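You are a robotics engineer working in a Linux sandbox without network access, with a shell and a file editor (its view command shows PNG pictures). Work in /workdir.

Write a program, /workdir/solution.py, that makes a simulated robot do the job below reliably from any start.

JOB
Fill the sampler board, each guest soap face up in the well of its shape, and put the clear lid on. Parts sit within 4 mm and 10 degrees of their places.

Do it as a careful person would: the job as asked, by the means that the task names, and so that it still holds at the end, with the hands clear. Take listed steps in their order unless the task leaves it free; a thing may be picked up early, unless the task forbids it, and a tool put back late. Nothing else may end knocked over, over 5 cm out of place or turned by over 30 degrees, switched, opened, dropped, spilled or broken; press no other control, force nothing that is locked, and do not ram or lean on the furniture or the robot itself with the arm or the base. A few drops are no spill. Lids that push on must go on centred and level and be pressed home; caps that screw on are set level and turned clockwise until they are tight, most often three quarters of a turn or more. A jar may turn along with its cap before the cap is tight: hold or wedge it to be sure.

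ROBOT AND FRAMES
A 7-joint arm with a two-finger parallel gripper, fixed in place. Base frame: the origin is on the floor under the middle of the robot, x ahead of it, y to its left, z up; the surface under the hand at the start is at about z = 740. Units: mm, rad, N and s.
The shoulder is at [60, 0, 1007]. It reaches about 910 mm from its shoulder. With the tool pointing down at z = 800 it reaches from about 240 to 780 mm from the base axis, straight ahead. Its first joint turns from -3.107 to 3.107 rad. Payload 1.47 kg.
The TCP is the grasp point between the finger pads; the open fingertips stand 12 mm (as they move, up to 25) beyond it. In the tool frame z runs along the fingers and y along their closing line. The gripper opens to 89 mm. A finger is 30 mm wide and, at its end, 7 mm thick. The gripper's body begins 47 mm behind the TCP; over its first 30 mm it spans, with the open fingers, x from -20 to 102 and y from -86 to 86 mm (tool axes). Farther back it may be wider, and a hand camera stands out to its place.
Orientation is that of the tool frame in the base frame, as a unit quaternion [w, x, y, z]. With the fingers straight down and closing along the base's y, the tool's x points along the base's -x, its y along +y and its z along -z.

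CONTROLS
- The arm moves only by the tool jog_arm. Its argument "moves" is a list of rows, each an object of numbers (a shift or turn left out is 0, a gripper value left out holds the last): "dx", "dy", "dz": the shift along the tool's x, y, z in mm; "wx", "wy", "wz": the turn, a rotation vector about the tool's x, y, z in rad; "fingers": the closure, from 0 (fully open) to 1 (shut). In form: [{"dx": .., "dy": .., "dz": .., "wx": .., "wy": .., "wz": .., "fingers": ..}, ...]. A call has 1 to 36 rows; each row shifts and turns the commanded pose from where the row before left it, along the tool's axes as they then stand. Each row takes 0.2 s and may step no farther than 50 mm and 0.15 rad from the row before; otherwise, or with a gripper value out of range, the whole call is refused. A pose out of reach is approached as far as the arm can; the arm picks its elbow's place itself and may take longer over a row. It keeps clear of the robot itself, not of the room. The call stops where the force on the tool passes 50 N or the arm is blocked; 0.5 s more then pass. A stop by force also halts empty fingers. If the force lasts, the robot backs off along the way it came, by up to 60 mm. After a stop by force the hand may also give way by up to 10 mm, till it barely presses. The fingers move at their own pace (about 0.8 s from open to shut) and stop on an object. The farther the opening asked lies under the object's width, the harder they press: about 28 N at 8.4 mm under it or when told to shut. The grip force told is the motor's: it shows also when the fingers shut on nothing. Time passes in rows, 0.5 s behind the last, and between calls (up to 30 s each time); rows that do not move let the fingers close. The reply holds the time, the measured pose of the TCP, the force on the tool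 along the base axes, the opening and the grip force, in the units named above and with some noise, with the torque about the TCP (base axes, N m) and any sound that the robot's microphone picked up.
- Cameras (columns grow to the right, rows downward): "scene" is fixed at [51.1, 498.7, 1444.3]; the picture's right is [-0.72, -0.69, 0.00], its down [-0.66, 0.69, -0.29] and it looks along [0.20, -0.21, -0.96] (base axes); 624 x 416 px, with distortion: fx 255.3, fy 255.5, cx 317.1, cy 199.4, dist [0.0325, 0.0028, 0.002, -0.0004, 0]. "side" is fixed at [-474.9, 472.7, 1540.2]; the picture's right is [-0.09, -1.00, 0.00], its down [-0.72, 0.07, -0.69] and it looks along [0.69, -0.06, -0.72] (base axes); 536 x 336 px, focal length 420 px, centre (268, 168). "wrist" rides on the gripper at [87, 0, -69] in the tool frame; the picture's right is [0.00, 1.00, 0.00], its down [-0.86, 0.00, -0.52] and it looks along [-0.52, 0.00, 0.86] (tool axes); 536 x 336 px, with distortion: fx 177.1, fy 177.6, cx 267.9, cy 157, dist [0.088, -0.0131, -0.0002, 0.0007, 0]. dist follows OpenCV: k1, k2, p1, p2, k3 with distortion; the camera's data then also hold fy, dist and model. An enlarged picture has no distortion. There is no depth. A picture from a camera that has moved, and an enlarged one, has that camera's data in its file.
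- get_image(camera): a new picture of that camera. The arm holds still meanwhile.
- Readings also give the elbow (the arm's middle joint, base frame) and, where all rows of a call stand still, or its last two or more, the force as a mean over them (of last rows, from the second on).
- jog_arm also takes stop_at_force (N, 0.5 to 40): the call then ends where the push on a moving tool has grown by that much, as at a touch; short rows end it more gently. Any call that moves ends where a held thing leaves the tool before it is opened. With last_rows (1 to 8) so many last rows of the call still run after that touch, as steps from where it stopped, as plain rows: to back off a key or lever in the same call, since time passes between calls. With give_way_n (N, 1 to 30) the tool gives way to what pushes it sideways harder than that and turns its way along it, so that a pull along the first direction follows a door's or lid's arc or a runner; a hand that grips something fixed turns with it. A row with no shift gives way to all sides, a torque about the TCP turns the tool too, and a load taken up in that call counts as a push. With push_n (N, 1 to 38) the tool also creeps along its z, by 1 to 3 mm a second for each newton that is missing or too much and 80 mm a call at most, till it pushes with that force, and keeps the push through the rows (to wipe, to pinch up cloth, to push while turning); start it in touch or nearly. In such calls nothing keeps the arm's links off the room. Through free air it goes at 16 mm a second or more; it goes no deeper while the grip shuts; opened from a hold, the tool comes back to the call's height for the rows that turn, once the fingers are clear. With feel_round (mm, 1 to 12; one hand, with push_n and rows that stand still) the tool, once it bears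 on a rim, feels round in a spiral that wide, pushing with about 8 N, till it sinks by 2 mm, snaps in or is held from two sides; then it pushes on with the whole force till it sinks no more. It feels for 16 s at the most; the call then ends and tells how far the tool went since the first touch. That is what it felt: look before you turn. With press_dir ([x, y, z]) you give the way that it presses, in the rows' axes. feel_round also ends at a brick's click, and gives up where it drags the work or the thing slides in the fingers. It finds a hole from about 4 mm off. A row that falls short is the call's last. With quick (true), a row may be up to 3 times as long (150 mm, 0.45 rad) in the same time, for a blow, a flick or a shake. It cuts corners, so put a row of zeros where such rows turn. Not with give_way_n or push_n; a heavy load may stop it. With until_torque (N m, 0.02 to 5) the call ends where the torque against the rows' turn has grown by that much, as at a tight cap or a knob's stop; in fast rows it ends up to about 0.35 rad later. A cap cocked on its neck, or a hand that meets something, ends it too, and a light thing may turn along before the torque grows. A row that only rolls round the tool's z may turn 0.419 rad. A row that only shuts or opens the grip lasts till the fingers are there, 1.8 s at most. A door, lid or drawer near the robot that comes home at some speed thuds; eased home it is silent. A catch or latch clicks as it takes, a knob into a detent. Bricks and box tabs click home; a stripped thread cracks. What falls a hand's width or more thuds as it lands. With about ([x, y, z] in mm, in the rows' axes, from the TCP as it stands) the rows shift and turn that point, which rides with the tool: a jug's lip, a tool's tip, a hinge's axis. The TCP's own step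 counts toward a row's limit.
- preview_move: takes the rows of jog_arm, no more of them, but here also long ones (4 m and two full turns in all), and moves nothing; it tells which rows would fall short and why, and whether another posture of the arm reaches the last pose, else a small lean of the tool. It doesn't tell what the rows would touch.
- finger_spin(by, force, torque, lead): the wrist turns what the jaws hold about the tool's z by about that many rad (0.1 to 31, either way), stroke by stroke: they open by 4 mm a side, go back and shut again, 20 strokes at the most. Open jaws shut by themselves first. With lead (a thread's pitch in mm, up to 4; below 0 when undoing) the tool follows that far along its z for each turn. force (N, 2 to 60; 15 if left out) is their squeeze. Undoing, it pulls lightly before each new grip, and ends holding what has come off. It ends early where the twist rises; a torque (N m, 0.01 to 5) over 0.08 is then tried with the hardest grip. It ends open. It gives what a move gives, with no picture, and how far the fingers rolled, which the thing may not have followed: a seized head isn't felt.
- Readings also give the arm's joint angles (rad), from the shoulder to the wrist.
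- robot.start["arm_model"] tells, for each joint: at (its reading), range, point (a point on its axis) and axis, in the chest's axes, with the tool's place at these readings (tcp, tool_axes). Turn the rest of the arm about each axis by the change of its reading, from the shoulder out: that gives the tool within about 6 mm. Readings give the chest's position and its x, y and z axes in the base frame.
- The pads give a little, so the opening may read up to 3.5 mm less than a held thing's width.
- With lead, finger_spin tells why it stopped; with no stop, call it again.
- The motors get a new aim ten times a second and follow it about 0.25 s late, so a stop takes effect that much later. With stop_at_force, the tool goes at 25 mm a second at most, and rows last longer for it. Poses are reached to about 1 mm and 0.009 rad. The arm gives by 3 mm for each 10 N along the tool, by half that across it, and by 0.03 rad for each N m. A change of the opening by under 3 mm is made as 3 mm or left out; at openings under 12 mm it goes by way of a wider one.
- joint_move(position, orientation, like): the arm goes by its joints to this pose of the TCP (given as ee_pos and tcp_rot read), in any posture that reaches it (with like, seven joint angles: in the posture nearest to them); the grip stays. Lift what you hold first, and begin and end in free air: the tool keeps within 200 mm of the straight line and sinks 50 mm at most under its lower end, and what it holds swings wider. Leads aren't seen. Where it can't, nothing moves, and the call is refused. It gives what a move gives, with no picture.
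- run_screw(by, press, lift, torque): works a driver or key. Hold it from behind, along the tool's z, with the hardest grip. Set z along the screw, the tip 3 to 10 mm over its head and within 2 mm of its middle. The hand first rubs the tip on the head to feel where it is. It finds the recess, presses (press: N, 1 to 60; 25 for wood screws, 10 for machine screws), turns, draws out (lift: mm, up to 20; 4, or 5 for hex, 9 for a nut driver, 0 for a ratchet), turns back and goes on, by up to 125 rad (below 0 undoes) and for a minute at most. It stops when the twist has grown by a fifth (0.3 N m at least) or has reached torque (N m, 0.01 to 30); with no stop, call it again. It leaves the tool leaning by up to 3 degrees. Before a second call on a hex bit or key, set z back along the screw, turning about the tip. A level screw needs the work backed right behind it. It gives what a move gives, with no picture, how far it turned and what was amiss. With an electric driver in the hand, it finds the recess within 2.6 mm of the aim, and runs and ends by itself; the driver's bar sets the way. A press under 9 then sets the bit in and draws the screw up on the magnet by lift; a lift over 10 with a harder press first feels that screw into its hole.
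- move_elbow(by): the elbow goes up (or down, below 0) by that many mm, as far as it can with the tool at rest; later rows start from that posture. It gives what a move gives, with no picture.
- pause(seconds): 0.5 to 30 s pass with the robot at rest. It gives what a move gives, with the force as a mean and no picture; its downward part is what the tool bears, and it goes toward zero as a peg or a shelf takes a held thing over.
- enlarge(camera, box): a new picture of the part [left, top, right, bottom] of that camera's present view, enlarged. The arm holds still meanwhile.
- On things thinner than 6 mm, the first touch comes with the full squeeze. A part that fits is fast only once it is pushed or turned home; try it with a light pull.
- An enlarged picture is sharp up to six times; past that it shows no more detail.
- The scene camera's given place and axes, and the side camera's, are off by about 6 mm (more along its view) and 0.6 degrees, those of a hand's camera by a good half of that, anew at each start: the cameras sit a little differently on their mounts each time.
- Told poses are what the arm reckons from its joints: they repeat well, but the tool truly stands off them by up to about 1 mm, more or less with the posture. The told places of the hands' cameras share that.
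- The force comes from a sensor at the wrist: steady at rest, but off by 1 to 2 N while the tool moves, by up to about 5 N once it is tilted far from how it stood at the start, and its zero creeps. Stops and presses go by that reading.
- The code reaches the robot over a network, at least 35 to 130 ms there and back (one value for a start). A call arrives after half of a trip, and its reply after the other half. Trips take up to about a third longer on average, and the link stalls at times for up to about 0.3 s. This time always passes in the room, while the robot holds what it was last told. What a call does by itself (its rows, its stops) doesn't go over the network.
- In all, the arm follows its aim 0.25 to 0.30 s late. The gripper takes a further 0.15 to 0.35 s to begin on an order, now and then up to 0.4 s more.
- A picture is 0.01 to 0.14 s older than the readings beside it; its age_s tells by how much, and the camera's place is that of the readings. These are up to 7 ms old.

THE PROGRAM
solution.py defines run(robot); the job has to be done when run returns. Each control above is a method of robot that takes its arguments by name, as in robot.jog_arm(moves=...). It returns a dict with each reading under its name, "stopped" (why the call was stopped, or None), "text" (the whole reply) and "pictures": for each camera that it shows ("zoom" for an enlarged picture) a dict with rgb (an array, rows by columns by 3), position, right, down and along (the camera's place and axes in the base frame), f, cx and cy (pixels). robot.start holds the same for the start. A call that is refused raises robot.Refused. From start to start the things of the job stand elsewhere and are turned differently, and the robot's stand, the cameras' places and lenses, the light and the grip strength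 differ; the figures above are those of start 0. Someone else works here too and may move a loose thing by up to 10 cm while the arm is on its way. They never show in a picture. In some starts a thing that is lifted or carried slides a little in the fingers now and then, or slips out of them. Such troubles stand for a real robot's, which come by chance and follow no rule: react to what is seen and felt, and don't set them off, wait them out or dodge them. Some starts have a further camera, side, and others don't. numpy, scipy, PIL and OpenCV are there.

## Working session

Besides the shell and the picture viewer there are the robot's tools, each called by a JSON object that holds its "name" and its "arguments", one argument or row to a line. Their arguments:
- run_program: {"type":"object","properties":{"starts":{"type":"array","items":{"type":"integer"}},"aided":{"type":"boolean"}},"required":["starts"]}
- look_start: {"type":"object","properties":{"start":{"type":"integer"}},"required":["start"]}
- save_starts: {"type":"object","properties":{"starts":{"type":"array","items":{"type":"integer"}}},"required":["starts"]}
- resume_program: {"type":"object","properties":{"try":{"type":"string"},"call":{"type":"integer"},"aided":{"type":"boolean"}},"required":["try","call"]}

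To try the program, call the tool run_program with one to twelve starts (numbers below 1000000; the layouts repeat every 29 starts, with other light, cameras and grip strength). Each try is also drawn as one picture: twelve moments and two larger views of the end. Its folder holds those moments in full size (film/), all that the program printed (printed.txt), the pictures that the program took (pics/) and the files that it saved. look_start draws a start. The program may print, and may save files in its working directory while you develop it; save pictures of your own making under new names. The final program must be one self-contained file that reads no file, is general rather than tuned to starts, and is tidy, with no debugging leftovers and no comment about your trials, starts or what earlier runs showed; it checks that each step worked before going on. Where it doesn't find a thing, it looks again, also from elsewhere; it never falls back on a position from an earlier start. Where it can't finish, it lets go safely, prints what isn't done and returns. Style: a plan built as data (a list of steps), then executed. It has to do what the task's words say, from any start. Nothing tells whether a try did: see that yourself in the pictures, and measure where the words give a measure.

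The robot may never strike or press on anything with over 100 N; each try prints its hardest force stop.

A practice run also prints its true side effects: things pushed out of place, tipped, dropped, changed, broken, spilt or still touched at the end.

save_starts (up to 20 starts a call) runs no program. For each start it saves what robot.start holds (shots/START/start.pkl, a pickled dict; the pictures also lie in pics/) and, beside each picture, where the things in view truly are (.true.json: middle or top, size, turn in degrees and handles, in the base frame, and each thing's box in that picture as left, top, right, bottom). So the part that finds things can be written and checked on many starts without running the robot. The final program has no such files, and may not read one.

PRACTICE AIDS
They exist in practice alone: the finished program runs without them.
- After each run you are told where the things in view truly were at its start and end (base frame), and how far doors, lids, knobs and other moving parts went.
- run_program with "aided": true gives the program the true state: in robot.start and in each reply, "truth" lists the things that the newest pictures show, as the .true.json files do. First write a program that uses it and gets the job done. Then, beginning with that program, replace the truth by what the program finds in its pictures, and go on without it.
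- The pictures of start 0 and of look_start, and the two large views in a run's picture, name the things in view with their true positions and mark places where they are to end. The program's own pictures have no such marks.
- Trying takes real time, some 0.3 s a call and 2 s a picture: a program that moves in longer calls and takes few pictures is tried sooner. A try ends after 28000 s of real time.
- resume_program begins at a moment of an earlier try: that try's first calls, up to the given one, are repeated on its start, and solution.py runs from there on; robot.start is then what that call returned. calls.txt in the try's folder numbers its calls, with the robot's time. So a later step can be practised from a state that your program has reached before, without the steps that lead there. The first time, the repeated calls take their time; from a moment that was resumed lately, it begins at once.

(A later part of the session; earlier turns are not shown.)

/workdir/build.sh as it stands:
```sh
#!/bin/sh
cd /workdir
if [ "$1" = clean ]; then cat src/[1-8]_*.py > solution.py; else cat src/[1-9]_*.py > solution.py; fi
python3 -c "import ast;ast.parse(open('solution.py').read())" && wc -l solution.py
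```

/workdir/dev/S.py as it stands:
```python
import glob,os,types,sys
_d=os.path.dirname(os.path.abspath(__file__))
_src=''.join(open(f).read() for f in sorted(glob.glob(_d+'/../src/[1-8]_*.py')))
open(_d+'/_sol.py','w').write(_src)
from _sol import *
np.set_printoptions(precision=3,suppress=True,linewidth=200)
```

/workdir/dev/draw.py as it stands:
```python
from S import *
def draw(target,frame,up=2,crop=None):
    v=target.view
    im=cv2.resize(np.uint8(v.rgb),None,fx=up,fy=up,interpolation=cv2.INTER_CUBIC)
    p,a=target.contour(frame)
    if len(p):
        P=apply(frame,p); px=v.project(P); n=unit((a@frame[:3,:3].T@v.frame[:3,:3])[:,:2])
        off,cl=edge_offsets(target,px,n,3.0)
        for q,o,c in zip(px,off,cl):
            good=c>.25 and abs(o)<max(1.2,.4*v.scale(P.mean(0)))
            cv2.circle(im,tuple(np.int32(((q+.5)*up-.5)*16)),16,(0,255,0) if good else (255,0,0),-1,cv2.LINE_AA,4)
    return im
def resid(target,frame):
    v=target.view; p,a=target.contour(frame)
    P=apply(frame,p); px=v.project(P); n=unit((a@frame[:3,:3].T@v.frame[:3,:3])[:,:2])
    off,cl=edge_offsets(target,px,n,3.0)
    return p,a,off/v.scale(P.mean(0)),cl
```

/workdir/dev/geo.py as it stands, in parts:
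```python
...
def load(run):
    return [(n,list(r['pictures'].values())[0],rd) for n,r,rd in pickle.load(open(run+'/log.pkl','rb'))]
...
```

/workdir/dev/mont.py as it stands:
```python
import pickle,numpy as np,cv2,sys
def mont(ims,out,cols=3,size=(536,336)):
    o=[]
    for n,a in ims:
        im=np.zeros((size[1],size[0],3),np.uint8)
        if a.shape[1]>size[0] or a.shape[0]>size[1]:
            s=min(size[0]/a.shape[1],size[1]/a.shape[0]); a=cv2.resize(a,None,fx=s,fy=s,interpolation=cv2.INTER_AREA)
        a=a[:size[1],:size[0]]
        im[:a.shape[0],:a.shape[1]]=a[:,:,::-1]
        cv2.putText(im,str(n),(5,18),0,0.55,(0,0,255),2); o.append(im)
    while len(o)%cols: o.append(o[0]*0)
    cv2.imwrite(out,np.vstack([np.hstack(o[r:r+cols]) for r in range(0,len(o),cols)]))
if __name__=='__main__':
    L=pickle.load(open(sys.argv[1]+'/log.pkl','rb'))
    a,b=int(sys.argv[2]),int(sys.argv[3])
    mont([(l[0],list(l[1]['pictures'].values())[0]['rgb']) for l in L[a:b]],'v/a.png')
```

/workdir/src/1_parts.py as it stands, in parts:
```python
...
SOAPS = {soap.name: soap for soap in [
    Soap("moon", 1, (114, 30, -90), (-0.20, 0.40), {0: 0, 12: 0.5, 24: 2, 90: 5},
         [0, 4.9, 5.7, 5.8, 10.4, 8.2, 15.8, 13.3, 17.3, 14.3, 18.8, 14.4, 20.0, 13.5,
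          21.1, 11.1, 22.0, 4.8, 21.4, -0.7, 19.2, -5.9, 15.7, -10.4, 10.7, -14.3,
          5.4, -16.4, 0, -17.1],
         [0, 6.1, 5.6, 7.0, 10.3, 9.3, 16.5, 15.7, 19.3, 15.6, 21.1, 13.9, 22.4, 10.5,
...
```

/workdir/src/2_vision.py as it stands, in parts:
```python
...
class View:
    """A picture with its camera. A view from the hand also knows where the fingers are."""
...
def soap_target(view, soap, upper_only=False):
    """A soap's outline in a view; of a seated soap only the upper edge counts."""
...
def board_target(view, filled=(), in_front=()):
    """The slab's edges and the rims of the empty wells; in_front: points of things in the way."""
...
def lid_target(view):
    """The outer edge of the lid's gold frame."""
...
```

```bash
cd /workdir && wc -l src/* solution.py && ./build.sh && grep -c "^def run" solution.py
```

```text
   227 src/1_parts.py
   403 src/2_vision.py
   148 src/3_arm.py
   105 src/4_plan.py
   122 src/5_scene.py
   338 src/6_job.py
    65 src/9_dev.py
  1408 solution.py
  2816 total
1408 solution.py
2
```

{"name": "run_program", "arguments": {
  "starts": [13]
}}

```text
start 13: the program ran to its end; ended at 418 s after 342 calls; force stops 0; side effects: none; picture: runs/008_start13/film.png
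truly, at the start (base frame, mm): sampler board middle [491.0, 19.0, 750.0], turned 4.0 degrees; heart guest soap middle [480.0, 319.0, 752.0], turned 99.0 degrees; star guest soap middle [347.0, -139.0, 752.0], turned -2.0 degrees; hexagon guest soap middle [268.0, -15.0, 752.0], turned 3.0 degrees; oval guest soap middle [454.0, 201.0, 752.0], turned -120.0 degrees; moon guest soap middle [651.0, -111.0, 752.0], turned 64.0 degrees; clover guest soap middle [602.0, 167.0, 752.0], turned -23.0 degrees; drop guest soap middle [252.0, -151.0, 752.0], turned 115.0 degrees; square guest soap middle [402.0, 279.0, 752.0], turned -26.0 degrees; triangle guest soap middle [254.0, 307.0, 752.0], turned -111.0 degrees; diamond guest soap middle [367.0, 453.0, 752.0], turned 8.0 degrees; clear sampler lid middle [413.0, -356.0, 771.0], turned -175.0 degrees
truly, at the end (base frame, mm): sampler board middle [499.0, 26.0, 750.0], turned 6.0 degrees; heart guest soap middle [383.0, 44.0, 762.0], turned 4.0 degrees; star guest soap middle [439.0, 52.0, 762.0], turned 6.0 degrees; hexagon guest soap middle [496.0, 57.0, 762.0], turned 66.0 degrees; oval guest soap middle [553.0, 62.0, 762.0], turned 6.0 degrees; moon guest soap middle [609.0, 67.0, 762.0], turned 6.0 degrees; clover guest soap middle [389.0, -16.0, 762.0], turned -84.0 degrees; drop guest soap middle [446.0, -9.0, 762.0], turned 6.0 degrees; square guest soap middle [481.0, -134.0, 752.0], turned -85.0 degrees; triangle guest soap middle [564.0, -1.0, 762.0], turned -114.0 degrees; diamond guest soap middle [616.0, 8.0, 762.0], turned 5.0 degrees; clear sampler lid middle [498.0, 26.0, 780.0], turned -174.0 degrees
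303] fit is_seated      q 0.98 n  46 [ 0.17 -0.02  0.01  0.01  0.14  0.65]
   [303] fit is_seated      q 1.00 n  49 [  0.72   0.06  -0.19  -0.21   0.3  -10.3 ]
   [303] fit is_seated      q 1.00 n  64 [ 0.08  1.03 -0.17 -0.93  0.07 -0.43]
   [303] fit is_seated      q 0.99 n  73 [ 0.35 -0.11 -0.09  0.11  0.24 -2.82]
   [303] fit is_seated      q 1.00 n  87 [  0.42   0.3   -0.    -0.31   0.47 -11.54]
   [303] fit is_seated      q 0.00 n  68 [0. 0. 0. 0. 0. 0.]
   [303] fit is_seated      q 1.00 n  46 [ 0.59 -0.12 -0.08  0.15  0.64 -9.56]
   [303] fit is_seated      q 1.00 n  71 [ 0.54  0.5  -0.06 -0.48  0.63  8.22]
check the wells: not all wells are filled
   [307] fit find_lid       q 0.90 n 401 [ 1.15 -0.53 -0.26  0.09 -0.55  7.41]
   [309] fit measure        q 1.00 n 403 [-0.34 -0.25  0.44  0.   -0.28 -1.48]
   [312] fit measure        q 1.00 n 256 [ 0.87  0.24  0.07 -0.12  0.04 -1.38]
   [316] fit measure_held   q 0.98 n 560 [ 1.17  0.03 -0.03 -1.44  6.03  1.52]
   [316] fit see_board      q 0.91 n 428 [ 0.13 -0.27 -0.18  0.14  0.06 -0.91]
   [320] fit measure_held   q 1.00 n 560 [ 0.38  0.07  0.1  -0.75  1.76  0.97]
   [320] fit see_board      q 0.94 n 379 [-0.21 -0.11  0.12 -0.    0.18 -0.06]
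   [320] misfit 1.24 [ 0.84  0.52 14.44  2.38  3.95 -1.83]
   [324] fit measure_held   q 0.99 n 559 [ 0.25  0.01  0.01 -0.22  1.4   0.17]
   [324] fit see_board      q 0.94 n 381 [-0.02 -0.02  0.02 -0.    0.01  0.12]
   [324] misfit 1.45 [ 1.1   0.55 14.43  2.17  5.26 -1.73]
   [328] fit measure_held   q 1.00 n 538 [ 0.26  0.01 -0.04  0.22  1.17  0.04]
   [328] fit see_board      q 0.95 n 373 [-0.   -0.1  -0.07  0.07 -0.04  0.02]
   [328] misfit 1.63 [ 1.28 -0.56 14.68 -1.58 -1.23 -1.63]
   [332] fit measure_held   q 1.00 n 542 [ 0.3   0.02 -0.   -0.29  1.49  0.5 ]
   [332] fit see_board      q 0.95 n 375 [ 0.01 -0.04  0.01  0.03 -0.12  0.1 ]
   [332] misfit 1.80 [ 1.57 -0.49 14.67 -1.85  0.4  -1.27]
   [336] fit measure_held   q 1.00 n 542 [ 0.15  0.04 -0.   -0.09  0.61  0.03]
   [336] fit see_board      q 0.94 n 384 [-0.08  0.11  0.06 -0.03 -0.07 -0.12]
   [336] misfit 0.94 [ 0.82  0.03 14.21 -1.93  0.95 -1.23]
   [338] stop: stopped in row 11: the force on the tool changed by as much as was asked; the commanded pose now lies on the r [0.5, 0.3, -1.2] 27.6
   [338] short [ 0.73  0.15  2.76  1.14  5.39 -0.75]
done: put the lid on
   [342] fit check_lid      q 1.00 n 419 [-1.93  0.31  0.5  -1.1  -3.9  -2.68]
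done: check the lid
calls 342 pics 177 real 357 cpu 34
```

```bash
cd /workdir && cat runs/008_start13/printed.txt | cut -c1-200 | head -260
```

```text
done: look over the table
   [2] fit see_board      q 1.00 n 769 [-1.76  1.13 -0.89 -2.61  5.72 24.66]
   [4] fit see_board      q 1.00 n 779 [-0.32 -0.06  0.35  0.34  0.81 -0.63]
   [6] fit see_board      q 1.00 n 940 [  2.88  -3.69  -0.18  -6.89 -10.3    0.47]
   [8] fit see_board      q 1.00 n 851 [-0.53 -0.03  1.44  1.04  0.07  0.71]
   [10] fit see_board      q 1.00 n 922 [ 1.43  6.25 -2.28 16.47  4.69 -1.74]
   [12] fit see_board      q 1.00 n 947 [ 1.08  0.76  0.65  3.02 -0.51  0.99]
   [12] solve_mount (array([ 0.92, -0.58, -2.3 ,  7.02,  0.63, -5.99]), array([492.12,  19.07, 740.57]), np.float64(3.7), np.float64(0.69))
done: measure the board
   [17] fit measure        q 1.00 n 161 [-0.03 -0.01  0.12  0.01 -0.04 -3.62]
   [20] fit measure        q 0.94 n 160 [ 0.64  0.04  0.55 -0.02 -0.02 -6.07]
   [20] pick_soap ('moon', array([ 652.34, -110.59,  740.53]), 'lean 0.00 width 44.0 opening 43.9 roll 1.22', array([-0.06,  0.14,  0.1 , -4.12,  0.12,  5.12]))
   [23] fit measure_held   q 0.94 n 161 [ 0.06  0.03  0.06 -0.57 -1.54  1.  ]
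   [23] fit see_board      q 1.00 n 386 [ 0.58 -0.25 -0.02 -0.32 -0.52 -0.62]
   [25] fit measure_held   q 0.88 n 160 [ 0.06 -0.04  0.1  -0.86 10.18 -0.23]
   [25] fit see_board      q 0.99 n  79 [-0.19  0.12  0.11 -0.07 -0.28  0.41]
   [25] misfit 0.19 [ 0.16 -0.03 14.8   1.56  7.06  0.92]
   [29] fit is_seated      q 1.00 n  81 [ 0.88 -0.17 -0.3   0.11  0.94 -1.35]
done: seat the moon soap
   [34] fit measure        q 0.99 n 162 [-0.12  0.2  -0.04  0.05 -0.01  1.03]
   [37] fit measure        q 0.91 n 158 [ 0.36  0.25 -0.08  0.08 -0.04  3.31]
   [37] pick_soap ('star', array([ 348.44, -141.08,  740.59]), 'lean 0.00 width 38.8 opening 38.9 roll 0.37', array([ 0.11, -0.24,  0.53,  2.38,  3.07, -5.54]))
   [40] fit measure_held   q 0.92 n 154 [-0.16  0.14 -0.07 13.07  8.15 -8.94]
   [40] fit see_board      q 0.99 n 565 [-0.07  0.14 -0.12  0.31  0.24  0.08]
   [42] fit measure_held   q 0.92 n 154 [ 0.03  0.01 -0.04  1.16 -4.32 -1.18]
   [42] fit see_board      q 0.99 n 111 [ 0.04  0.2  -0.05  0.02 -0.05  0.47]
   [42] misfit 0.80 [ 0.5   0.61 14.97  1.27 -0.68  0.43]
   [44] fit measure_held   q 0.92 n 154 [-0.02 -0.02 -0.02 -1.02 -0.11  0.89]
   [44] fit see_board      q 0.99 n 112 [-0.03  0.04 -0.01  0.   -0.04  0.54]
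   [44] misfit 0.80 [ 0.52  0.59 14.96  0.25 -0.75  0.83]
   [46] fit measure_held   q 0.91 n 153 [-0.   -0.   -0.   -0.98 -0.05  1.01]
   [46] fit see_board      q 1.00 n 111 [-0.05  0.02  0.05 -0.01  0.02  0.35]
   [46] misfit 0.86 [ 0.58  0.58 15.01 -0.72 -0.83  1.49]
   [48] fit measure_held   q 0.90 n 160 [ 0.   -0.   -0.    0.64 -0.17 -0.18]
   [48] fit see_board      q 1.00 n 111 [-0.01  0.02 -0.   -0.02 -0.01  0.19]
   [48] misfit 0.85 [ 0.6   0.58 15.01 -0.06 -0.99  1.07]
   [50] fit measure_held   q 0.91 n 153 [ 0.03 -0.01  0.03 -1.22 -0.09  0.51]
   [50] fit see_board      q 1.00 n 111 [-0.    0.01 -0.   -0.02 -0.01  0.15]
   [50] misfit 0.88 [ 0.63  0.57 15.04 -1.27 -1.07  1.47]
   [52] stop: stopped in row 12: the force on the tool changed by as much as was asked; the commanded pose now lies on the r [-0.3, -0.1, 0.3] 38.9
   [52] short [ 0.11 -0.63  1.44 -1.66 -1.25  1.56]
   [55] fit is_seated      q 1.00 n  67 [ 0.29 -0.5  -0.1   0.38  0.17  7.19]
done: seat the star soap
   [60] fit measure        q 1.00 n 153 [ 0.11 -0.22 -0.2   0.02  0.02  0.34]
   [63] fit measure        q 0.92 n 153 [-0.4   0.4  -0.26  0.03  0.    2.34]
   [63] pick_soap ('triangle', array([250.37, 309.21, 740.36]), 'lean 0.00 width 36.7 opening 36.8 roll -0.92', array([-0.37,  0.05,  0.58, -3.73,  1.26,  0.08]))
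   [66] fit measure_held   q 0.99 n 119 [-0.18 -0.   -0.07  6.84  9.59 -0.26]
   [66] fit see_board      q 1.00 n 563 [ 0.21 -0.79 -0.27  0.34 -0.72 -1.84]
   [68] fit measure_held   q 0.98 n 153 [-0.21  0.07 -0.23 -2.14 -1.76 -1.9 ]
   [68] fit see_board      q 0.94 n 128 [ 0.01  0.17  0.14 -0.04  0.08  0.24]
   [68] misfit 0.57 [-0.26 -0.47 14.12 -1.68 -3.44 -1.46]
   [69] stop: stopped in row 12: the force on the tool changed by as much as was asked; the commanded pose now lies on the r [0.0, -0.1, 0.4] 36.8
   [69] short [-0.31 -0.69  1.29 -0.57 -0.54  1.09]
   [72] fit is_seated      q 1.00 n  82 [ 0.32 -0.36 -0.07 -0.28  0.64  5.4 ]
done: seat the triangle soap
   [77] fit measure        q 1.00 n 152 [-0.17 -0.36 -0.19 -0.04 -0.03 -2.84]
   [80] fit measure        q 0.89 n 144 [ 0.26 -0.29  0.01 -0.15 -0.05  0.63]
   [80] pick_soap ('heart', array([481.43, 319.41, 740.22]), 'lean 0.00 width 35.7 opening 35.5 roll 0.04', array([-0.56, -0.17,  0.28,  2.04, -1.08, -1.75]))
   [83] fit measure_held   q 0.97 n 146 [-0.09 -0.13  0.09 -9.71 12.37  6.62]
   [83] fit see_board      q 1.00 n 420 [-0.17  0.06  0.23  0.43  0.58  0.37]
   [85] fit measure_held   q 0.88 n 145 [  0.1   -0.26   0.21 -11.15  -0.49   0.94]
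   [85] fit see_board      q 0.96 n  48 [ 0.06 -0.07 -0.01 -0.02  0.05 -0.  ]
   [85] misfit 1.24 [  1.17  -0.13  14.14 -10.97  -4.6    2.98]
   [87] fit measure_held   q 0.89 n 145 [ 0.   -0.06  0.04 -3.18 -0.49  0.21]
   [87] fit see_board      q 0.98 n  51 [ 0.16  0.04 -0.03  0.01 -0.01 -0.41]
   [87] misfit 1.30 [ 1.22  0.19 14.15 -2.2  -1.55  3.68]
   [89] fit measure_held   q 0.88 n 145 [ 0.03 -0.03  0.04 -1.18 -0.85 -0.01]
   [89] fit see_board      q 0.98 n  51 [-0.02  0.    0.04 -0.01  0.05 -0.22]
   [89] misfit 1.25 [ 1.17  0.14 14.15 -3.34 -2.48  3.85]
   [91] fit measure_held   q 0.89 n 145 [-0.03  0.05 -0.05  1.78  0.4  -0.1 ]
   [91] fit see_board      q 0.98 n  51 [ 0.07 -0.02 -0.01  0.01  0.   -0.1 ]
   [91] misfit 1.26 [ 1.17  0.19 14.11 -1.57 -2.08  3.85]
   [93] fit measure_held   q 0.89 n 145 [ 0.01 -0.01  0.01  0.45  0.43  0.4 ]
   [93] fit see_board      q 1.00 n  50 [-0.    0.05  0.02 -0.01  0.02 -0.39]
   [93] misfit 1.05 [ 0.9   0.33 14.    2.68  5.94 -4.14]
   [95] stop: stopped in row 12: the force on the tool changed by as much as was asked; the commanded pose now lies on the r [-0.3, 0.0, 0.7] 35.5
   [95] short [-0.02  0.31  1.47 -2.7  -1.02 -1.98]
   [98] fit is_seated      q 1.00 n  84 [  0.5    0.05  -0.28  -0.37   1.29 -22.18]
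done: seat the heart soap
   [103] fit measure        q 1.00 n 152 [-0.16  0.   -0.23 -0.05  0.02 -0.57]
   [106] fit measure        q 1.00 n 126 [ 0.11  0.53 -0.11  0.12 -0.06  3.89]
   [106] pick_soap ('hexagon', array([269.53, -15.43, 740.2 ]), 'lean 0.00 width 36.4 opening 36.4 roll -0.45', array([-0.64,  0.17,  0.51, -2.52,  1.3 , -3.66]))
   [109] fit measure_held   q 0.82 n 125 [-0.07  0.24  0.11 21.01 17.62 -7.07]
   [109] fit see_board      q 1.00 n 478 [-0.35  0.57 -0.26 -0.19 -0.23  0.21]
   [111] fit measure_held   q 0.88 n 125 [-0.04  0.11  0.06  5.19  4.49 -5.1 ]
   [111] fit see_board      q 1.00 n  85 [ 0.05 -0.27  0.21 -0.02  0.   -0.3 ]
   [111] misfit 0.93 [ 0.56 -0.48 14.52  4.3   3.95 -9.47]
   [113] fit measure_held   q 0.86 n 125 [0.01 0.01 0.02 0.02 0.34 0.39]
   [113] fit see_board      q 1.00 n  87 [ 0.13  0.11 -0.19 -0.01 -0.05 -0.22]
   [113] misfit 0.90 [ 0.74 -0.5  14.46  0.56 -3.69 -0.16]
   [115] fit measure_held   q 0.86 n 125 [-0.01  0.   -0.01  0.57 -1.03  0.74]
   [115] fit see_board      q 1.00 n  87 [ 0.01  0.02 -0.05  0.   -0.08 -0.19]
   [115] misfit 0.90 [ 0.72 -0.52 14.4   1.09 -4.58  0.71]
   [117] fit measure_held   q 0.83 n 125 [ 0.    0.03  0.01  2.63  1.2  -2.16]
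   [117] fit see_board      q 1.00 n  87 [-0.   -0.   -0.01 -0.   -0.06 -0.14]
   [117] misfit 0.89 [ 0.72 -0.48 14.43  3.72 -3.33 -1.32]
   [119] fit measure_held   q 0.86 n 125 [-0.   -0.05 -0.01 -2.9  -0.4   1.22]
   [119] fit see_board      q 1.00 n  88 [-0.05 -0.04 -0.01  0.06 -0.06 -0.03]
   [119] misfit 1.00 [ 0.61 -0.78 14.3  -6.73  0.4  -0.29]
   [121] stop: stopped in row 12: the force on the tool changed by as much as was asked; the commanded pose now lies on the r [-0.2, -0.1, 0.6] 36.4
   [121] short [-0.42  0.39  1.61  4.51  4.45 -0.23]
   [124] fit is_seated      q 1.00 n  81 [-0.17  0.87 -0.07 -0.62 -0.21  7.23]
done: seat the hexagon soap
   [129] fit measure        q 0.98 n 151 [-0.19  0.13  0.3   0.   -0.01 -2.25]
   [132] fit measure        q 0.88 n 129 [ 0.16 -0.27 -0.19 -0.   -0.03 -1.36]
   [132] pick_soap ('clover', array([602.96, 166.3 , 740.46]), 'lean 0.00 width 34.4 opening 34.4 roll 0.14', array([-0.34,  0.07,  0.26,  0.03, -0.04,  3.53]))
   [135] fit measure_held   q 0.89 n 141 [-0.12  0.01 -0.08 -9.17 -0.08  3.62]
   [135] fit see_board      q 1.00 n 257 [-0.35 -0.15  0.08  0.47  0.78  1.99]
   [137] fit measure_held   q 0.81 n 140 [ 0.09 -0.04  0.06 -0.78 -3.1   1.55]
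   [137] fit see_board      q 1.00 n  53 [ 0.22  0.11 -0.04  0.02  0.03  0.24]
   [137] misfit 0.49 [ 0.42 -0.04 14.95 -1.69 -8.24  3.53]
   [138] stop: stopped in row 12: the force on the tool changed by as much as was asked; the commanded pose now lies on the r [-0.3, 0.1, 0.4] 34.4
   [138] short [ 0.41 -0.53  1.9  -1.12 -4.13  0.38]
   [141] fit is_seated      q 1.00 n  70 [ 0.58 -0.21 -0.04  0.34  0.47 -0.56]
done: seat the clover soap
   [146] fit measure        q 1.00 n 149 [ 0.03  0.11 -0.05 -0.03 -0.04  0.95]
   [149] fit measure        q 0.76 n 122 [ 0.13 -0.23  0.05 -0.05 -0.06 -4.57]
   [149] fit measure        q 0.10 n 115 [ 1.88  2.65  0.02 -0.    0.   65.35]
   [149] fit measure        q 0.73 n 124 [ -0.17  -0.21  -0.21   0.01  -0.04 583.6 ]
   [149] fit measure        q 0.76 n 122 [  0.13  -0.23   0.05  -0.05  -0.06 295.6 ]
   [149] fit measure        q 0.81 n 116 [   0.18   -0.22    0.11   -0.05   -0.05 -302.04]
   [149] fit measure        q 0.13 n  83 [   1.1    -0.87    0.     -0.     -0.   -120.1 ]
   [149] fit measure        q 0.51 n  71 [ -0.86   0.92  -0.01  -0.    -0.   198.69]
   [149] pick_soap ('diamond', array([369.19, 453.22, 740.72]), 'lean 0.00 width 28.9 opening 28.8 roll 0.03', array([-0.08, -0.01,  0.3 ,  0.68,  1.65,  2.68]))
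   [152] fit measure_held   q 0.92 n 114 [ -0.24  -0.44  -0.08 -22.19  34.56  -0.59]
   [152] fit see_board      q 1.00 n 346 [-0.03 -0.17  0.09 -0.14 -0.64 -1.25]
   [154] fit measure_held   q 0.81 n 116 [  0.05  -0.01  -0.12  -3.56 -17.88   6.5 ]
   [154] fit see_board      q 1.00 n  42 [ 0.13 -0.09 -0.04 -0.03  0.01 -0.29]
   [154] misfit 1.02 [  0.44   0.75  14.18  -4.31 -18.53   9.37]
   [156] fit measure_held   q 0.79 n 116 [ 0.05 -0.02  0.01  0.21 -2.38  1.17]
   [156] fit measure_held   q 0.80 n 114 [   4.41    8.05   -1.13  193.96 -103.46    5.2 ]
   [156] fit measure_held   q 0.84 n 114 [  2.08   3.43   0.91 175.34 -89.78  13.11]
   [156] fit measure_held   q 0.39 n 113 [ -1.9   -0.4  -10.1  -27.78  13.38 109.69]
   [156] fit measure_held   q 0.81 n 115 [   4.35    7.84    4.94  189.89 -101.44    8.56]
   [156] fit measure_held   q 0.80 n 110 [ 0.06  0.03 -0.01  5.55 -6.77 -0.88]
   [156] fit measure_held   q 0.80 n 112 [-2.34 -4.4   1.82  6.43 -9.04 -0.34]
   [156] fit measure_held   q 0.81 n 115 [ 2.41  4.28  2.18 -0.8  -2.27  2.06]
   [156] fit measure_held   q 0.80 n 109 [ -0.04  -0.06   5.99  10.5  -12.69  -2.29]
   [156] fit measure_held   q 0.70 n 121 [  -4.09   -7.8    -1.13 -175.54   77.06  -10.76]
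   [156] fit measure_held   q 0.74 n 116 [  -6.59  -12.36    0.63 -182.83   83.68   -8.93]
   [156] fit measure_held   q 0.67 n 123 [  -1.68   -3.34    1.1  -167.24   69.93  -13.44]
   [156] fit measure_held   q 0.70 n 122 [  -4.22   -7.98    4.86 -175.98   77.27  -10.65]
   [156] fit see_board      q 0.93 n  42 [-0.01  0.05  0.11 -0.12 -0.11  0.18]
   [156] misfit 1.46 [  1.12   0.13  14.49 -41.8   25.31  12.87]
   [158] fit measure_held   q 0.81 n 113 [  0.09   0.35  -0.07  32.73 -24.15  -8.48]
   [158] fit see_board      q 1.00 n  47 [-0.02  0.05  0.02 -0.07 -0.07  0.16]
   [158] misfit 1.08 [  0.86   0.42  14.25  31.82 -19.82  -5.95]
   [160] fit measure_held   q 0.82 n 114 [ 0.07  0.1   0.03  9.59 -6.75 -0.87]
   [160] fit see_board      q 1.00 n  46 [ 0.14 -0.03 -0.04 -0.07  0.04  0.06]
   [160] misfit 0.71 [  0.62  -0.24  14.14  10.3  -10.64   2.14]
   [162] fit measure_held   q 0.77 n 106 [-0.01  0.1  -0.08 10.7  -9.9  -5.3 ]
   [162] fit measure_held   q 0.74 n 110 [   4.34    8.13   -1.24  203.06 -109.09   -2.73]
   [162] fit measure_held   q 0.76 n 111 [   1.99    3.77    0.63  210.   -114.93   -3.11]
   [162] fit measure_held   q 0.38 n 114 [ -2.56   0.06  -9.86 -11.96  50.68  70.59]
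   [162] fit measure_held   q 0.77 n 112 [   4.32    7.98    4.82  204.12 -109.71   -1.72]
   [162] fit measure_held   q 0.67 n 122 [  0.04   0.16  -0.06  16.06 -15.48  -6.31]
   [162] fit measure_held   q 0.68 n 121 [ -2.38  -4.28   1.77  16.36 -15.75  -6.35]
   [162] fit measure_held   q 0.68 n 121 [  2.41   4.48   2.09  15.95 -15.73  -6.25]
   [162] fit measure_held   q 0.74 n 111 [ -0.03  -0.04   5.94  14.69 -14.37  -5.5 ]
   [162] fit measure_held   q 0.69 n 121 [  -4.03   -7.65   -1.08 -164.41   66.98  -13.2 ]
   [162] fit measure_held   q 0.68 n 122 [  -6.44  -12.07    0.76 -162.91   65.46  -13.69]
   [162] fit measure_held   q 0.68 n 122 [  -1.77   -3.39    0.99 -168.56   73.05  -13.28]
   [162] fit measure_held   q 0.69 n 121 [  -4.23   -7.94    4.81 -171.19   75.51  -12.38]
   [162] fit see_board      q 0.98 n  46 [-0.01  0.05 -0.   -0.07 -0.04  0.14]
   [162] misfit 0.50 [ 0.29  0.29 14.09 14.49 -6.6  -4.36]
   [163] stop: stopped in row 11: the force on the tool changed by as much as was asked; the commanded pose now lies on the r [-0.5, 0.1, 0.4] 28.8
   [163] short [0.48 0.42 1.92 2.79 2.3  2.32]
   [166] fit is_seated      q 1.00 n  87 [  0.24   0.23  -0.07  -0.18  -0.02 -13.88]
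done: seat the diamond soap
seat the square soap: the square was not found
   [228] fit measure        q 0.00 n 158 [0. 0. 0. 0. 0. 0.]
   [228] fit measure        q 0.00 n 158 [0. 0. 0. 0. 0. 0.]
   [228] fit measure        q 0.00 n 158 [ 0.  0.  0.  0. -0.  0.]
   [228] fit measure        q 0.00 n 158 [0. 0. 0. 0. 0. 0.]
   [228] fit measure        q 0.00 n 158 [0. 0. 0. 0. 0. 0.]
   [228] fit measure        q 0.00 n 158 [0. 0. 0. 0. 0. 0.]
   [228] fit measure        q 0.00 n 158 [0. 0. 0. 0. 0. 0.]
seat the square soap: the square has been moved
   [237] fit measure        q 0.92 n 158 [-0.25 -0.13 -0.41  0.01 -0.05  0.77]
   [240] fit measure        q 0.95 n  88 [ 0.23 -0.29  0.01 -0.02  0.01  3.12]
   [240] pick_soap ('square', array([410.48, 347.94, 740.32]), 'lean 0.00 width 34.0 opening 34.0 roll 0.00', array([-0.99,  0.02,  0.36, -0.52,  1.78, -1.03]))
   [243] fit measure_held   q 0.51 n  88 [ -0.8   -0.11  -0.71   9.87 -29.39  -9.62]
   [243] fit measure_held   q 0.45 n 114 [ -12.24   -7.02  -14.74 -153.22  183.07  149.42]
   [243] fit measure_held   q 0.48 n 110 [ -4.39   0.27  -3.38  45.67 110.4  -57.77]
   [243] fit measure_held   q 0.44 n 114 [  -7.9    -6.6   -12.94 -145.52  202.84  137.09]
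   [243] fit measure_held   q 0.47 n 113 [ -2.83   0.36  -0.25  30.94 225.39 -43.65]
   [243] fit measure_held   q 0.49 n  99 [ -3.56  -0.5   -2.97  33.19 -39.94 -40.52]
   [243] fit measure_held   q 0.44 n 111 [ -9.59  -0.97  -1.78  32.27  10.02 -40.65]
   [243] fit measure_held   q 0.52 n 102 [   1.06   -0.62   -1.14   26.65 -181.67  -20.82]
   [243] fit measure_held   q 0.46 n 103 [ -3.82  -0.32   2.88  43.78  -4.28 -54.54]
   [243] fit measure_held   q 0.49 n  92 [ -6.94  -0.71   1.28  62.09  26.5  -77.25]
   [243] fit measure_held   q 0.55 n  94 [   1.3    -2.77   18.22 -279.75 -375.72  764.21]
   [243] fit measure_held   q 0.51 n  92 [ -2.11  -0.49   3.22  64.33  16.97 -81.13]
   [243] fit measure_held   q 0.53 n 100 [-13.02  -1.86   2.12   1.79  91.33  -1.37]
   [243] fit see_board      q 0.94 n 256 [ 0.25 -0.17  0.04  0.06  0.22  0.93]
   [244] short [ 2.02 -4.52  6.01  1.8  -3.77 -8.07]
   [245] fit measure_held   q 0.42 n  96 [ -1.    -1.09   0.73 -27.2  -13.95  17.19]
   [245] fit measure_held   q 0.94 n 134 [ -14.35   17.75   -1.84 -284.4  -122.31 -826.59]
   [245] fit measure_held   q 0.79 n 100 [ -18.43   11.81    3.5  -291.02 -153.65 -738.28]
   [245] fit measure_held   q 0.39 n 109 [   2.71   -3.22   -4.61   60.55 -151.18  364.38]
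   [245] fit measure_held   q 0.44 n  97 [ -10.2     3.04    6.2  -341.77 -108.27 -365.35]
   [245] fit measure_held   q 0.94 n 133 [ -18.82   21.86   -0.97  -47.14  -25.94 -793.47]
   [245] fit measure_held   q 0.19 n  97 [  -8.42   -8.63   13.35  -72.46   42.83 -689.75]
   [245] fit measure_held   q 0.39 n 111 [ -6.44  -1.54  -1.22 -10.75 -10.66 127.08]
   [245] fit measure_held   q 0.93 n 134 [ -16.18   19.63    3.95  -48.13  -26.57 -784.74]
   [245] fit measure_held   q 0.00 n  42 [-0.06 -0.08 -0.5   2.    0.17 -5.9 ]
   [245] fit measure_held   q 0.07 n  68 [ -2.63  -6.32  -1.17   5.72  -6.16 104.83]
   [245] fit measure_held   q 0.00 n  44 [0. 0. 0. 0. 0. 0.]
   [245] fit measure_held   q 0.86 n 126 [ -17.54   18.95    1.32  110.34 -138.35 -804.39]
   [245] fit see_board      q 0.78 n 114 [-0.34 -0.24 -0.16  0.18 -0.61 -0.48]
   [245] fit see_board      q 0.00 n   0 [0. 0. 0. 0. 0. 0.]
   [245] fit see_board      q 0.00 n   0 [0. 0. 0. 0. 0. 0.]
   [245] misfit 42.61 [ -16.16   18.19   19.86  -45.25  -27.84 -849.08]
   [246] short [-0.88  4.8   0.21  2.43 -1.57  1.39]
   [247] fit measure_held   q 0.47 n 129 [ -1.38  -0.86   1.16 -83.01  -3.66 -21.14]
   [247] fit measure_held   q 0.23 n 124 [  -0.     -0.3    -3.73  -77.18    3.15 -122.46]
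   [247] fit measure_held   q 0.35 n 110 [  -4.08   -7.41   -2.6  -103.31 -204.8   313.05]
   [247] fit measure_held   q 0.32 n  98 [  11.22    3.61   -3.92  -39.35   13.32 -272.68]
   [247] fit measure_held   q 0.37 n 106 [  -5.51    7.67   -2.62   -3.53  -74.3  -431.75]
   [247] fit measure_held   q 0.27 n 103 [  -1.34    9.8    -3.09   94.24 -197.93 -654.27]
   [247] fit measure_held   q 0.54 n 111 [ -10.56    6.58    3.33   12.91  -46.09 -580.45]
   [247] fit measure_held   q 0.37 n 114 [   3.46    5.22   -1.44  -21.12  -55.95 -434.31]
   [247] fit measure_held   q 0.57 n 110 [   1.1     5.73    2.15   -5.03 -238.82 -494.06]
   [247] fit measure_held   q 0.11 n  97 [   1.94    2.32    3.63   60.9   -10.57 -229.69]
   [247] fit measure_held   q 0.00 n  37 [ 0.    0.   -0.02  4.95  0.34 12.42]
   [247] fit measure_held   q 0.11 n 113 [ -1.48   4.99  -0.21 207.94  17.63 123.15]
   [247] fit measure_held   q 0.05 n  43 [ -0.18  -4.51   2.16  -3.12  -0.83 -40.37]
   [247] fit see_board      q 0.00 n  18 [ 0.  0.  0. -0.  0.  0.]
   [247] fit see_board      q 0.00 n   0 [0. 0. 0. 0. 0. 0.]
   [247] fit see_board      q 0.00 n   0 [0. 0. 0. 0. 0. 0.]
seat the square soap: the board is not to be seen
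   [248] short [-1.4  -0.2  -6.14 -5.8   2.27  1.97]
   [250] stop: stopped in row 6: the force on the tool changed by as much as was asked; the commanded pose now lies on the ro [-1.3, -1.2, 2.2] 34.0
   [250] short [ 0.23 -0.16  6.95  5.97  2.13  4.83]
   [257] fit measure        q 1.00 n 140 [ 0.22  0.61  0.03 -0.02  0.01  2.65]
   [260] fit measure        q 0.83 n 132 [-0.03 -0.22  0.06  0.02  0.07 -6.67]
   [260] fit measure        q 0.47 n 126 [ -0.39   0.79  -0.06   0.02   0.03 706.7 ]
   [260] fit measure        q 0.83 n 131 [ -0.02  -0.22   0.06   0.01   0.06 592.42]
   [260] fit measure        q 0.84 n 131 [ -0.02  -0.22   0.06   0.01   0.07 292.86]
   [260] fit measure        q 0.83 n 132 [  -0.02   -0.22    0.06    0.01    0.07 -306.8 ]
   [260] fit measure        q 0.83 n 132 [  -0.02   -0.22    0.06    0.01    0.06 -606.72]
   [260] fit measure        q 0.42 n 123 [   1.53   -2.41   -0.07    0.      0.02 -510.69]
   [260] pick_soap ('drop', array([ 254.3 , -151.69,  740.65]), 'lean 0.00 width 29.0 opening 28.8 roll 0.89', array([-0.72,  0.06,  0.49,  0.77,  2.1 ,  5.51]))
   [263] fit measure_held   q 0.92 n 125 [ 0.04  0.27 -0.21 15.76  0.05  1.08]
   [263] fit see_board      q 1.00 n 283 [ 8.09  6.22  0.26  0.1   0.34 34.39]
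   [265] fit measure_held   q 0.93 n 125 [-0.07  0.13 -0.1   3.09  3.27 -0.48]
   [265] fit see_board      q 1.00 n 108 [0.04 0.15 0.11 0.03 0.01 0.22]
   [265] misfit 0.62 [-0.04  0.62 32.06  2.99  3.21  0.37]
   [269] fit is_seated      q 1.00 n  67 [ 0.67 -0.02 -0.02  0.21  0.72  4.25]
done: seat the drop soap
   [274] fit measure        q 1.00 n 145 [ 0.05  0.27 -0.16  0.02 -0.02 -3.52]
   [277] fit measure        q 0.72 n 145 [ 0.43  0.85 -0.17 -0.01 -0.03  1.37]
   [277] fit measure        q 0.06 n  79 [-0.78  0.87  0.03  0.   -0.   79.84]
   [277] fit measure        q 0.72 n 145 [  0.43   0.85  -0.17  -0.01  -0.03 601.29]
   [277] fit measure        q 0.72 n 145 [  0.43   0.85  -0.17  -0.01  -0.03 301.32]
   [277] fit measure        q 0.72 n 145 [   0.43    0.85   -0.17   -0.02   -0.03 -298.55]
   [277] fit measure        q 0.72 n 145 [   0.43    0.85   -0.17   -0.01   -0.02 -598.41]
   [277] fit measure        q 0.25 n 109 [  -1.69   -0.28    0.01   -0.02    0.02 -573.93]
   [277] pick_soap ('oval', array([455.45, 200.5 , 740.27]), 'lean 0.00 width 28.0 opening 28.1 roll -1.21', array([-0.91, -0.05,  0.66,  3.69,  1.28, -2.16]))
   [280] fit measure_held   q 0.65 n 145 [ 0.02 -0.11 -0.02 -4.75 -1.03  0.06]
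```

View /workdir/runs/008_start13/film.png

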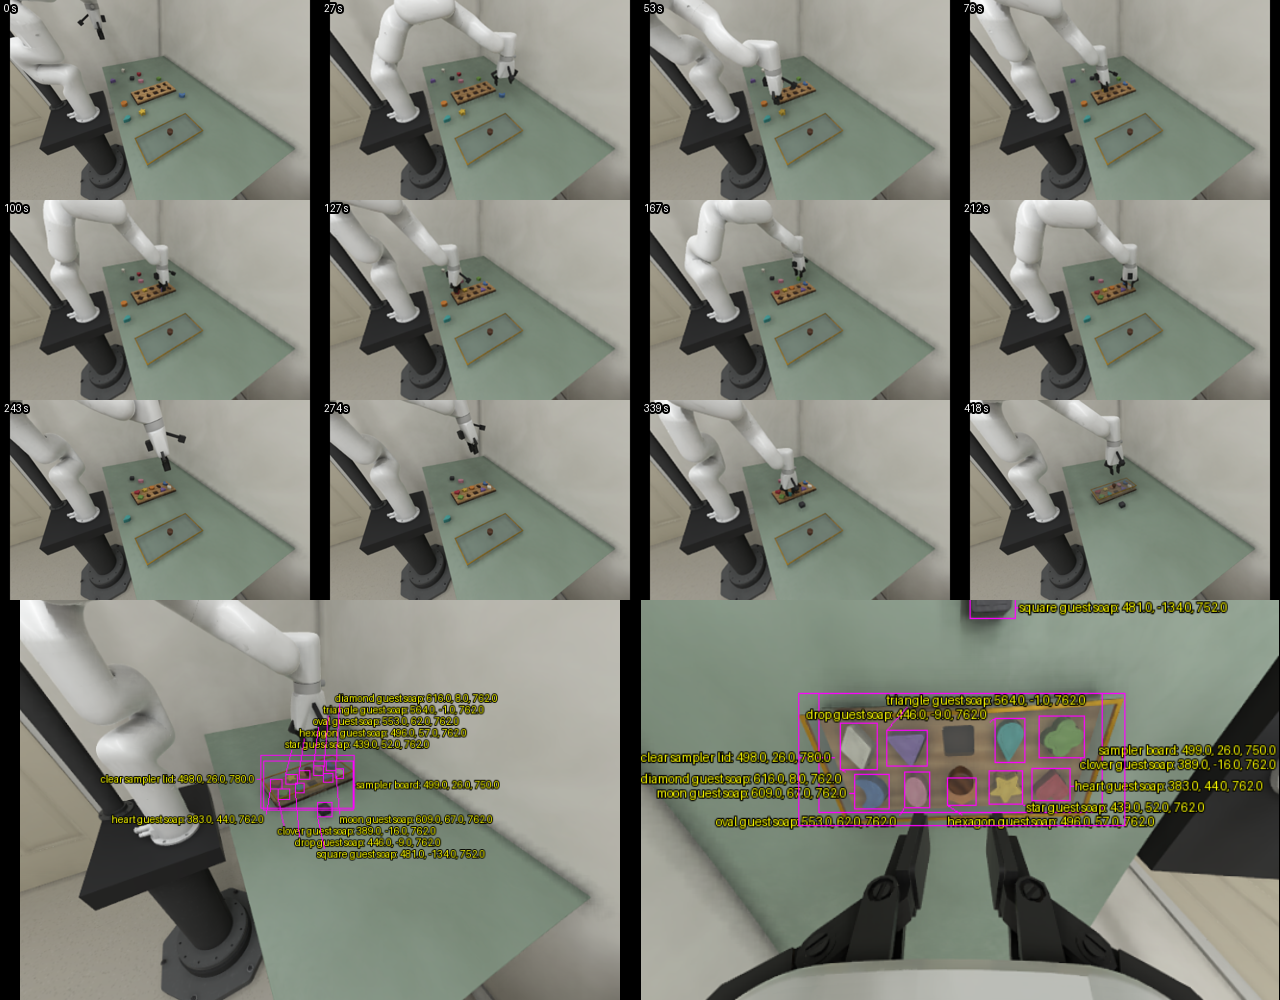

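```bash
cd /workdir && cat > dev/rp.py <<'E'
from draw import *
from mont import mont
import pickle,sys,glob
class Run:
    def __init__(s,n):
        s.dir=glob.glob(f'/workdir/runs/{int(n):03d}_*')[0] if str(n).isdigit() else n
        s.start,s.L=pickle.load(open(s.dir+'/log.pkl','rb'))
        s.V={e[2]['id']:e[2] for e in s.L if e[0]=='view'}
        s.call={}; c=0
        for i,e in enumerate(s.L):
            if e[0] not in ('view','fit','move'): c+=1
            s.call[i]=c
        s.idx={}
        for i,c in s.call.items(): s.idx.setdefault(c,i)
        s.fits=[dict(e[2],who=e[1]) for e in s.L if e[0]=='fit']
    def view(s,i):
        d=s.V[i]; p=list(s.L[i][2]['pictures'].values())[0]
        return View(p,d['tint'],d['correction'] if d['opening'] is not None else np.eye(4),d['opening'])
    def at(s,call): return s.view(s.idx[call])
    def targets(s,f):
        o=[]
        for i in f['views']:
            v=s.view(i); a=f['vars']; k=f['kind']
            if k.startswith('soap'): o.append(soap_target(v,SOAPS[a['soap']],a['upper_only']))
            elif k.startswith('board'): o.append(board_target(v,a['filled'],a['in_front']))
            else: o.append(lid_target(v))
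        return o
    def first(s,call,who=None):
        return [f for f in s.fits if f['call']==call and (who is None or f['who']==who)][0]
def gray(a): return np.uint8(np.dstack([np.clip(a,0,1)]*3)*255)
if __name__=='__main__':
    R=Run(sys.argv[1]); ims=[]
    for a in sys.argv[2:]:
        a=a.split(':'); c=int(a[0].rstrip('mp'))
        if a[0].endswith('p'): ims.append((c,np.uint8(R.at(c).rgb))); continue
        f=R.first(c,a[1] if len(a)>1 else None)
        for t in R.targets(f):
            ims.append(('%d %s %.2f'%(c,f['who'],f['quality']),draw(t,f['frame'],1)))
            if a[0].endswith('m'): ims.append(('',gray(t.inside)))
    mont(ims,'/workdir/v/a.png',cols=3 if len(ims)<10 else 4)
E
cd dev && python3 rp.py 8 20 23 25 40 66 83 109m 135 152m 240m 243m 277m 280m
```

```text
(no output)
```

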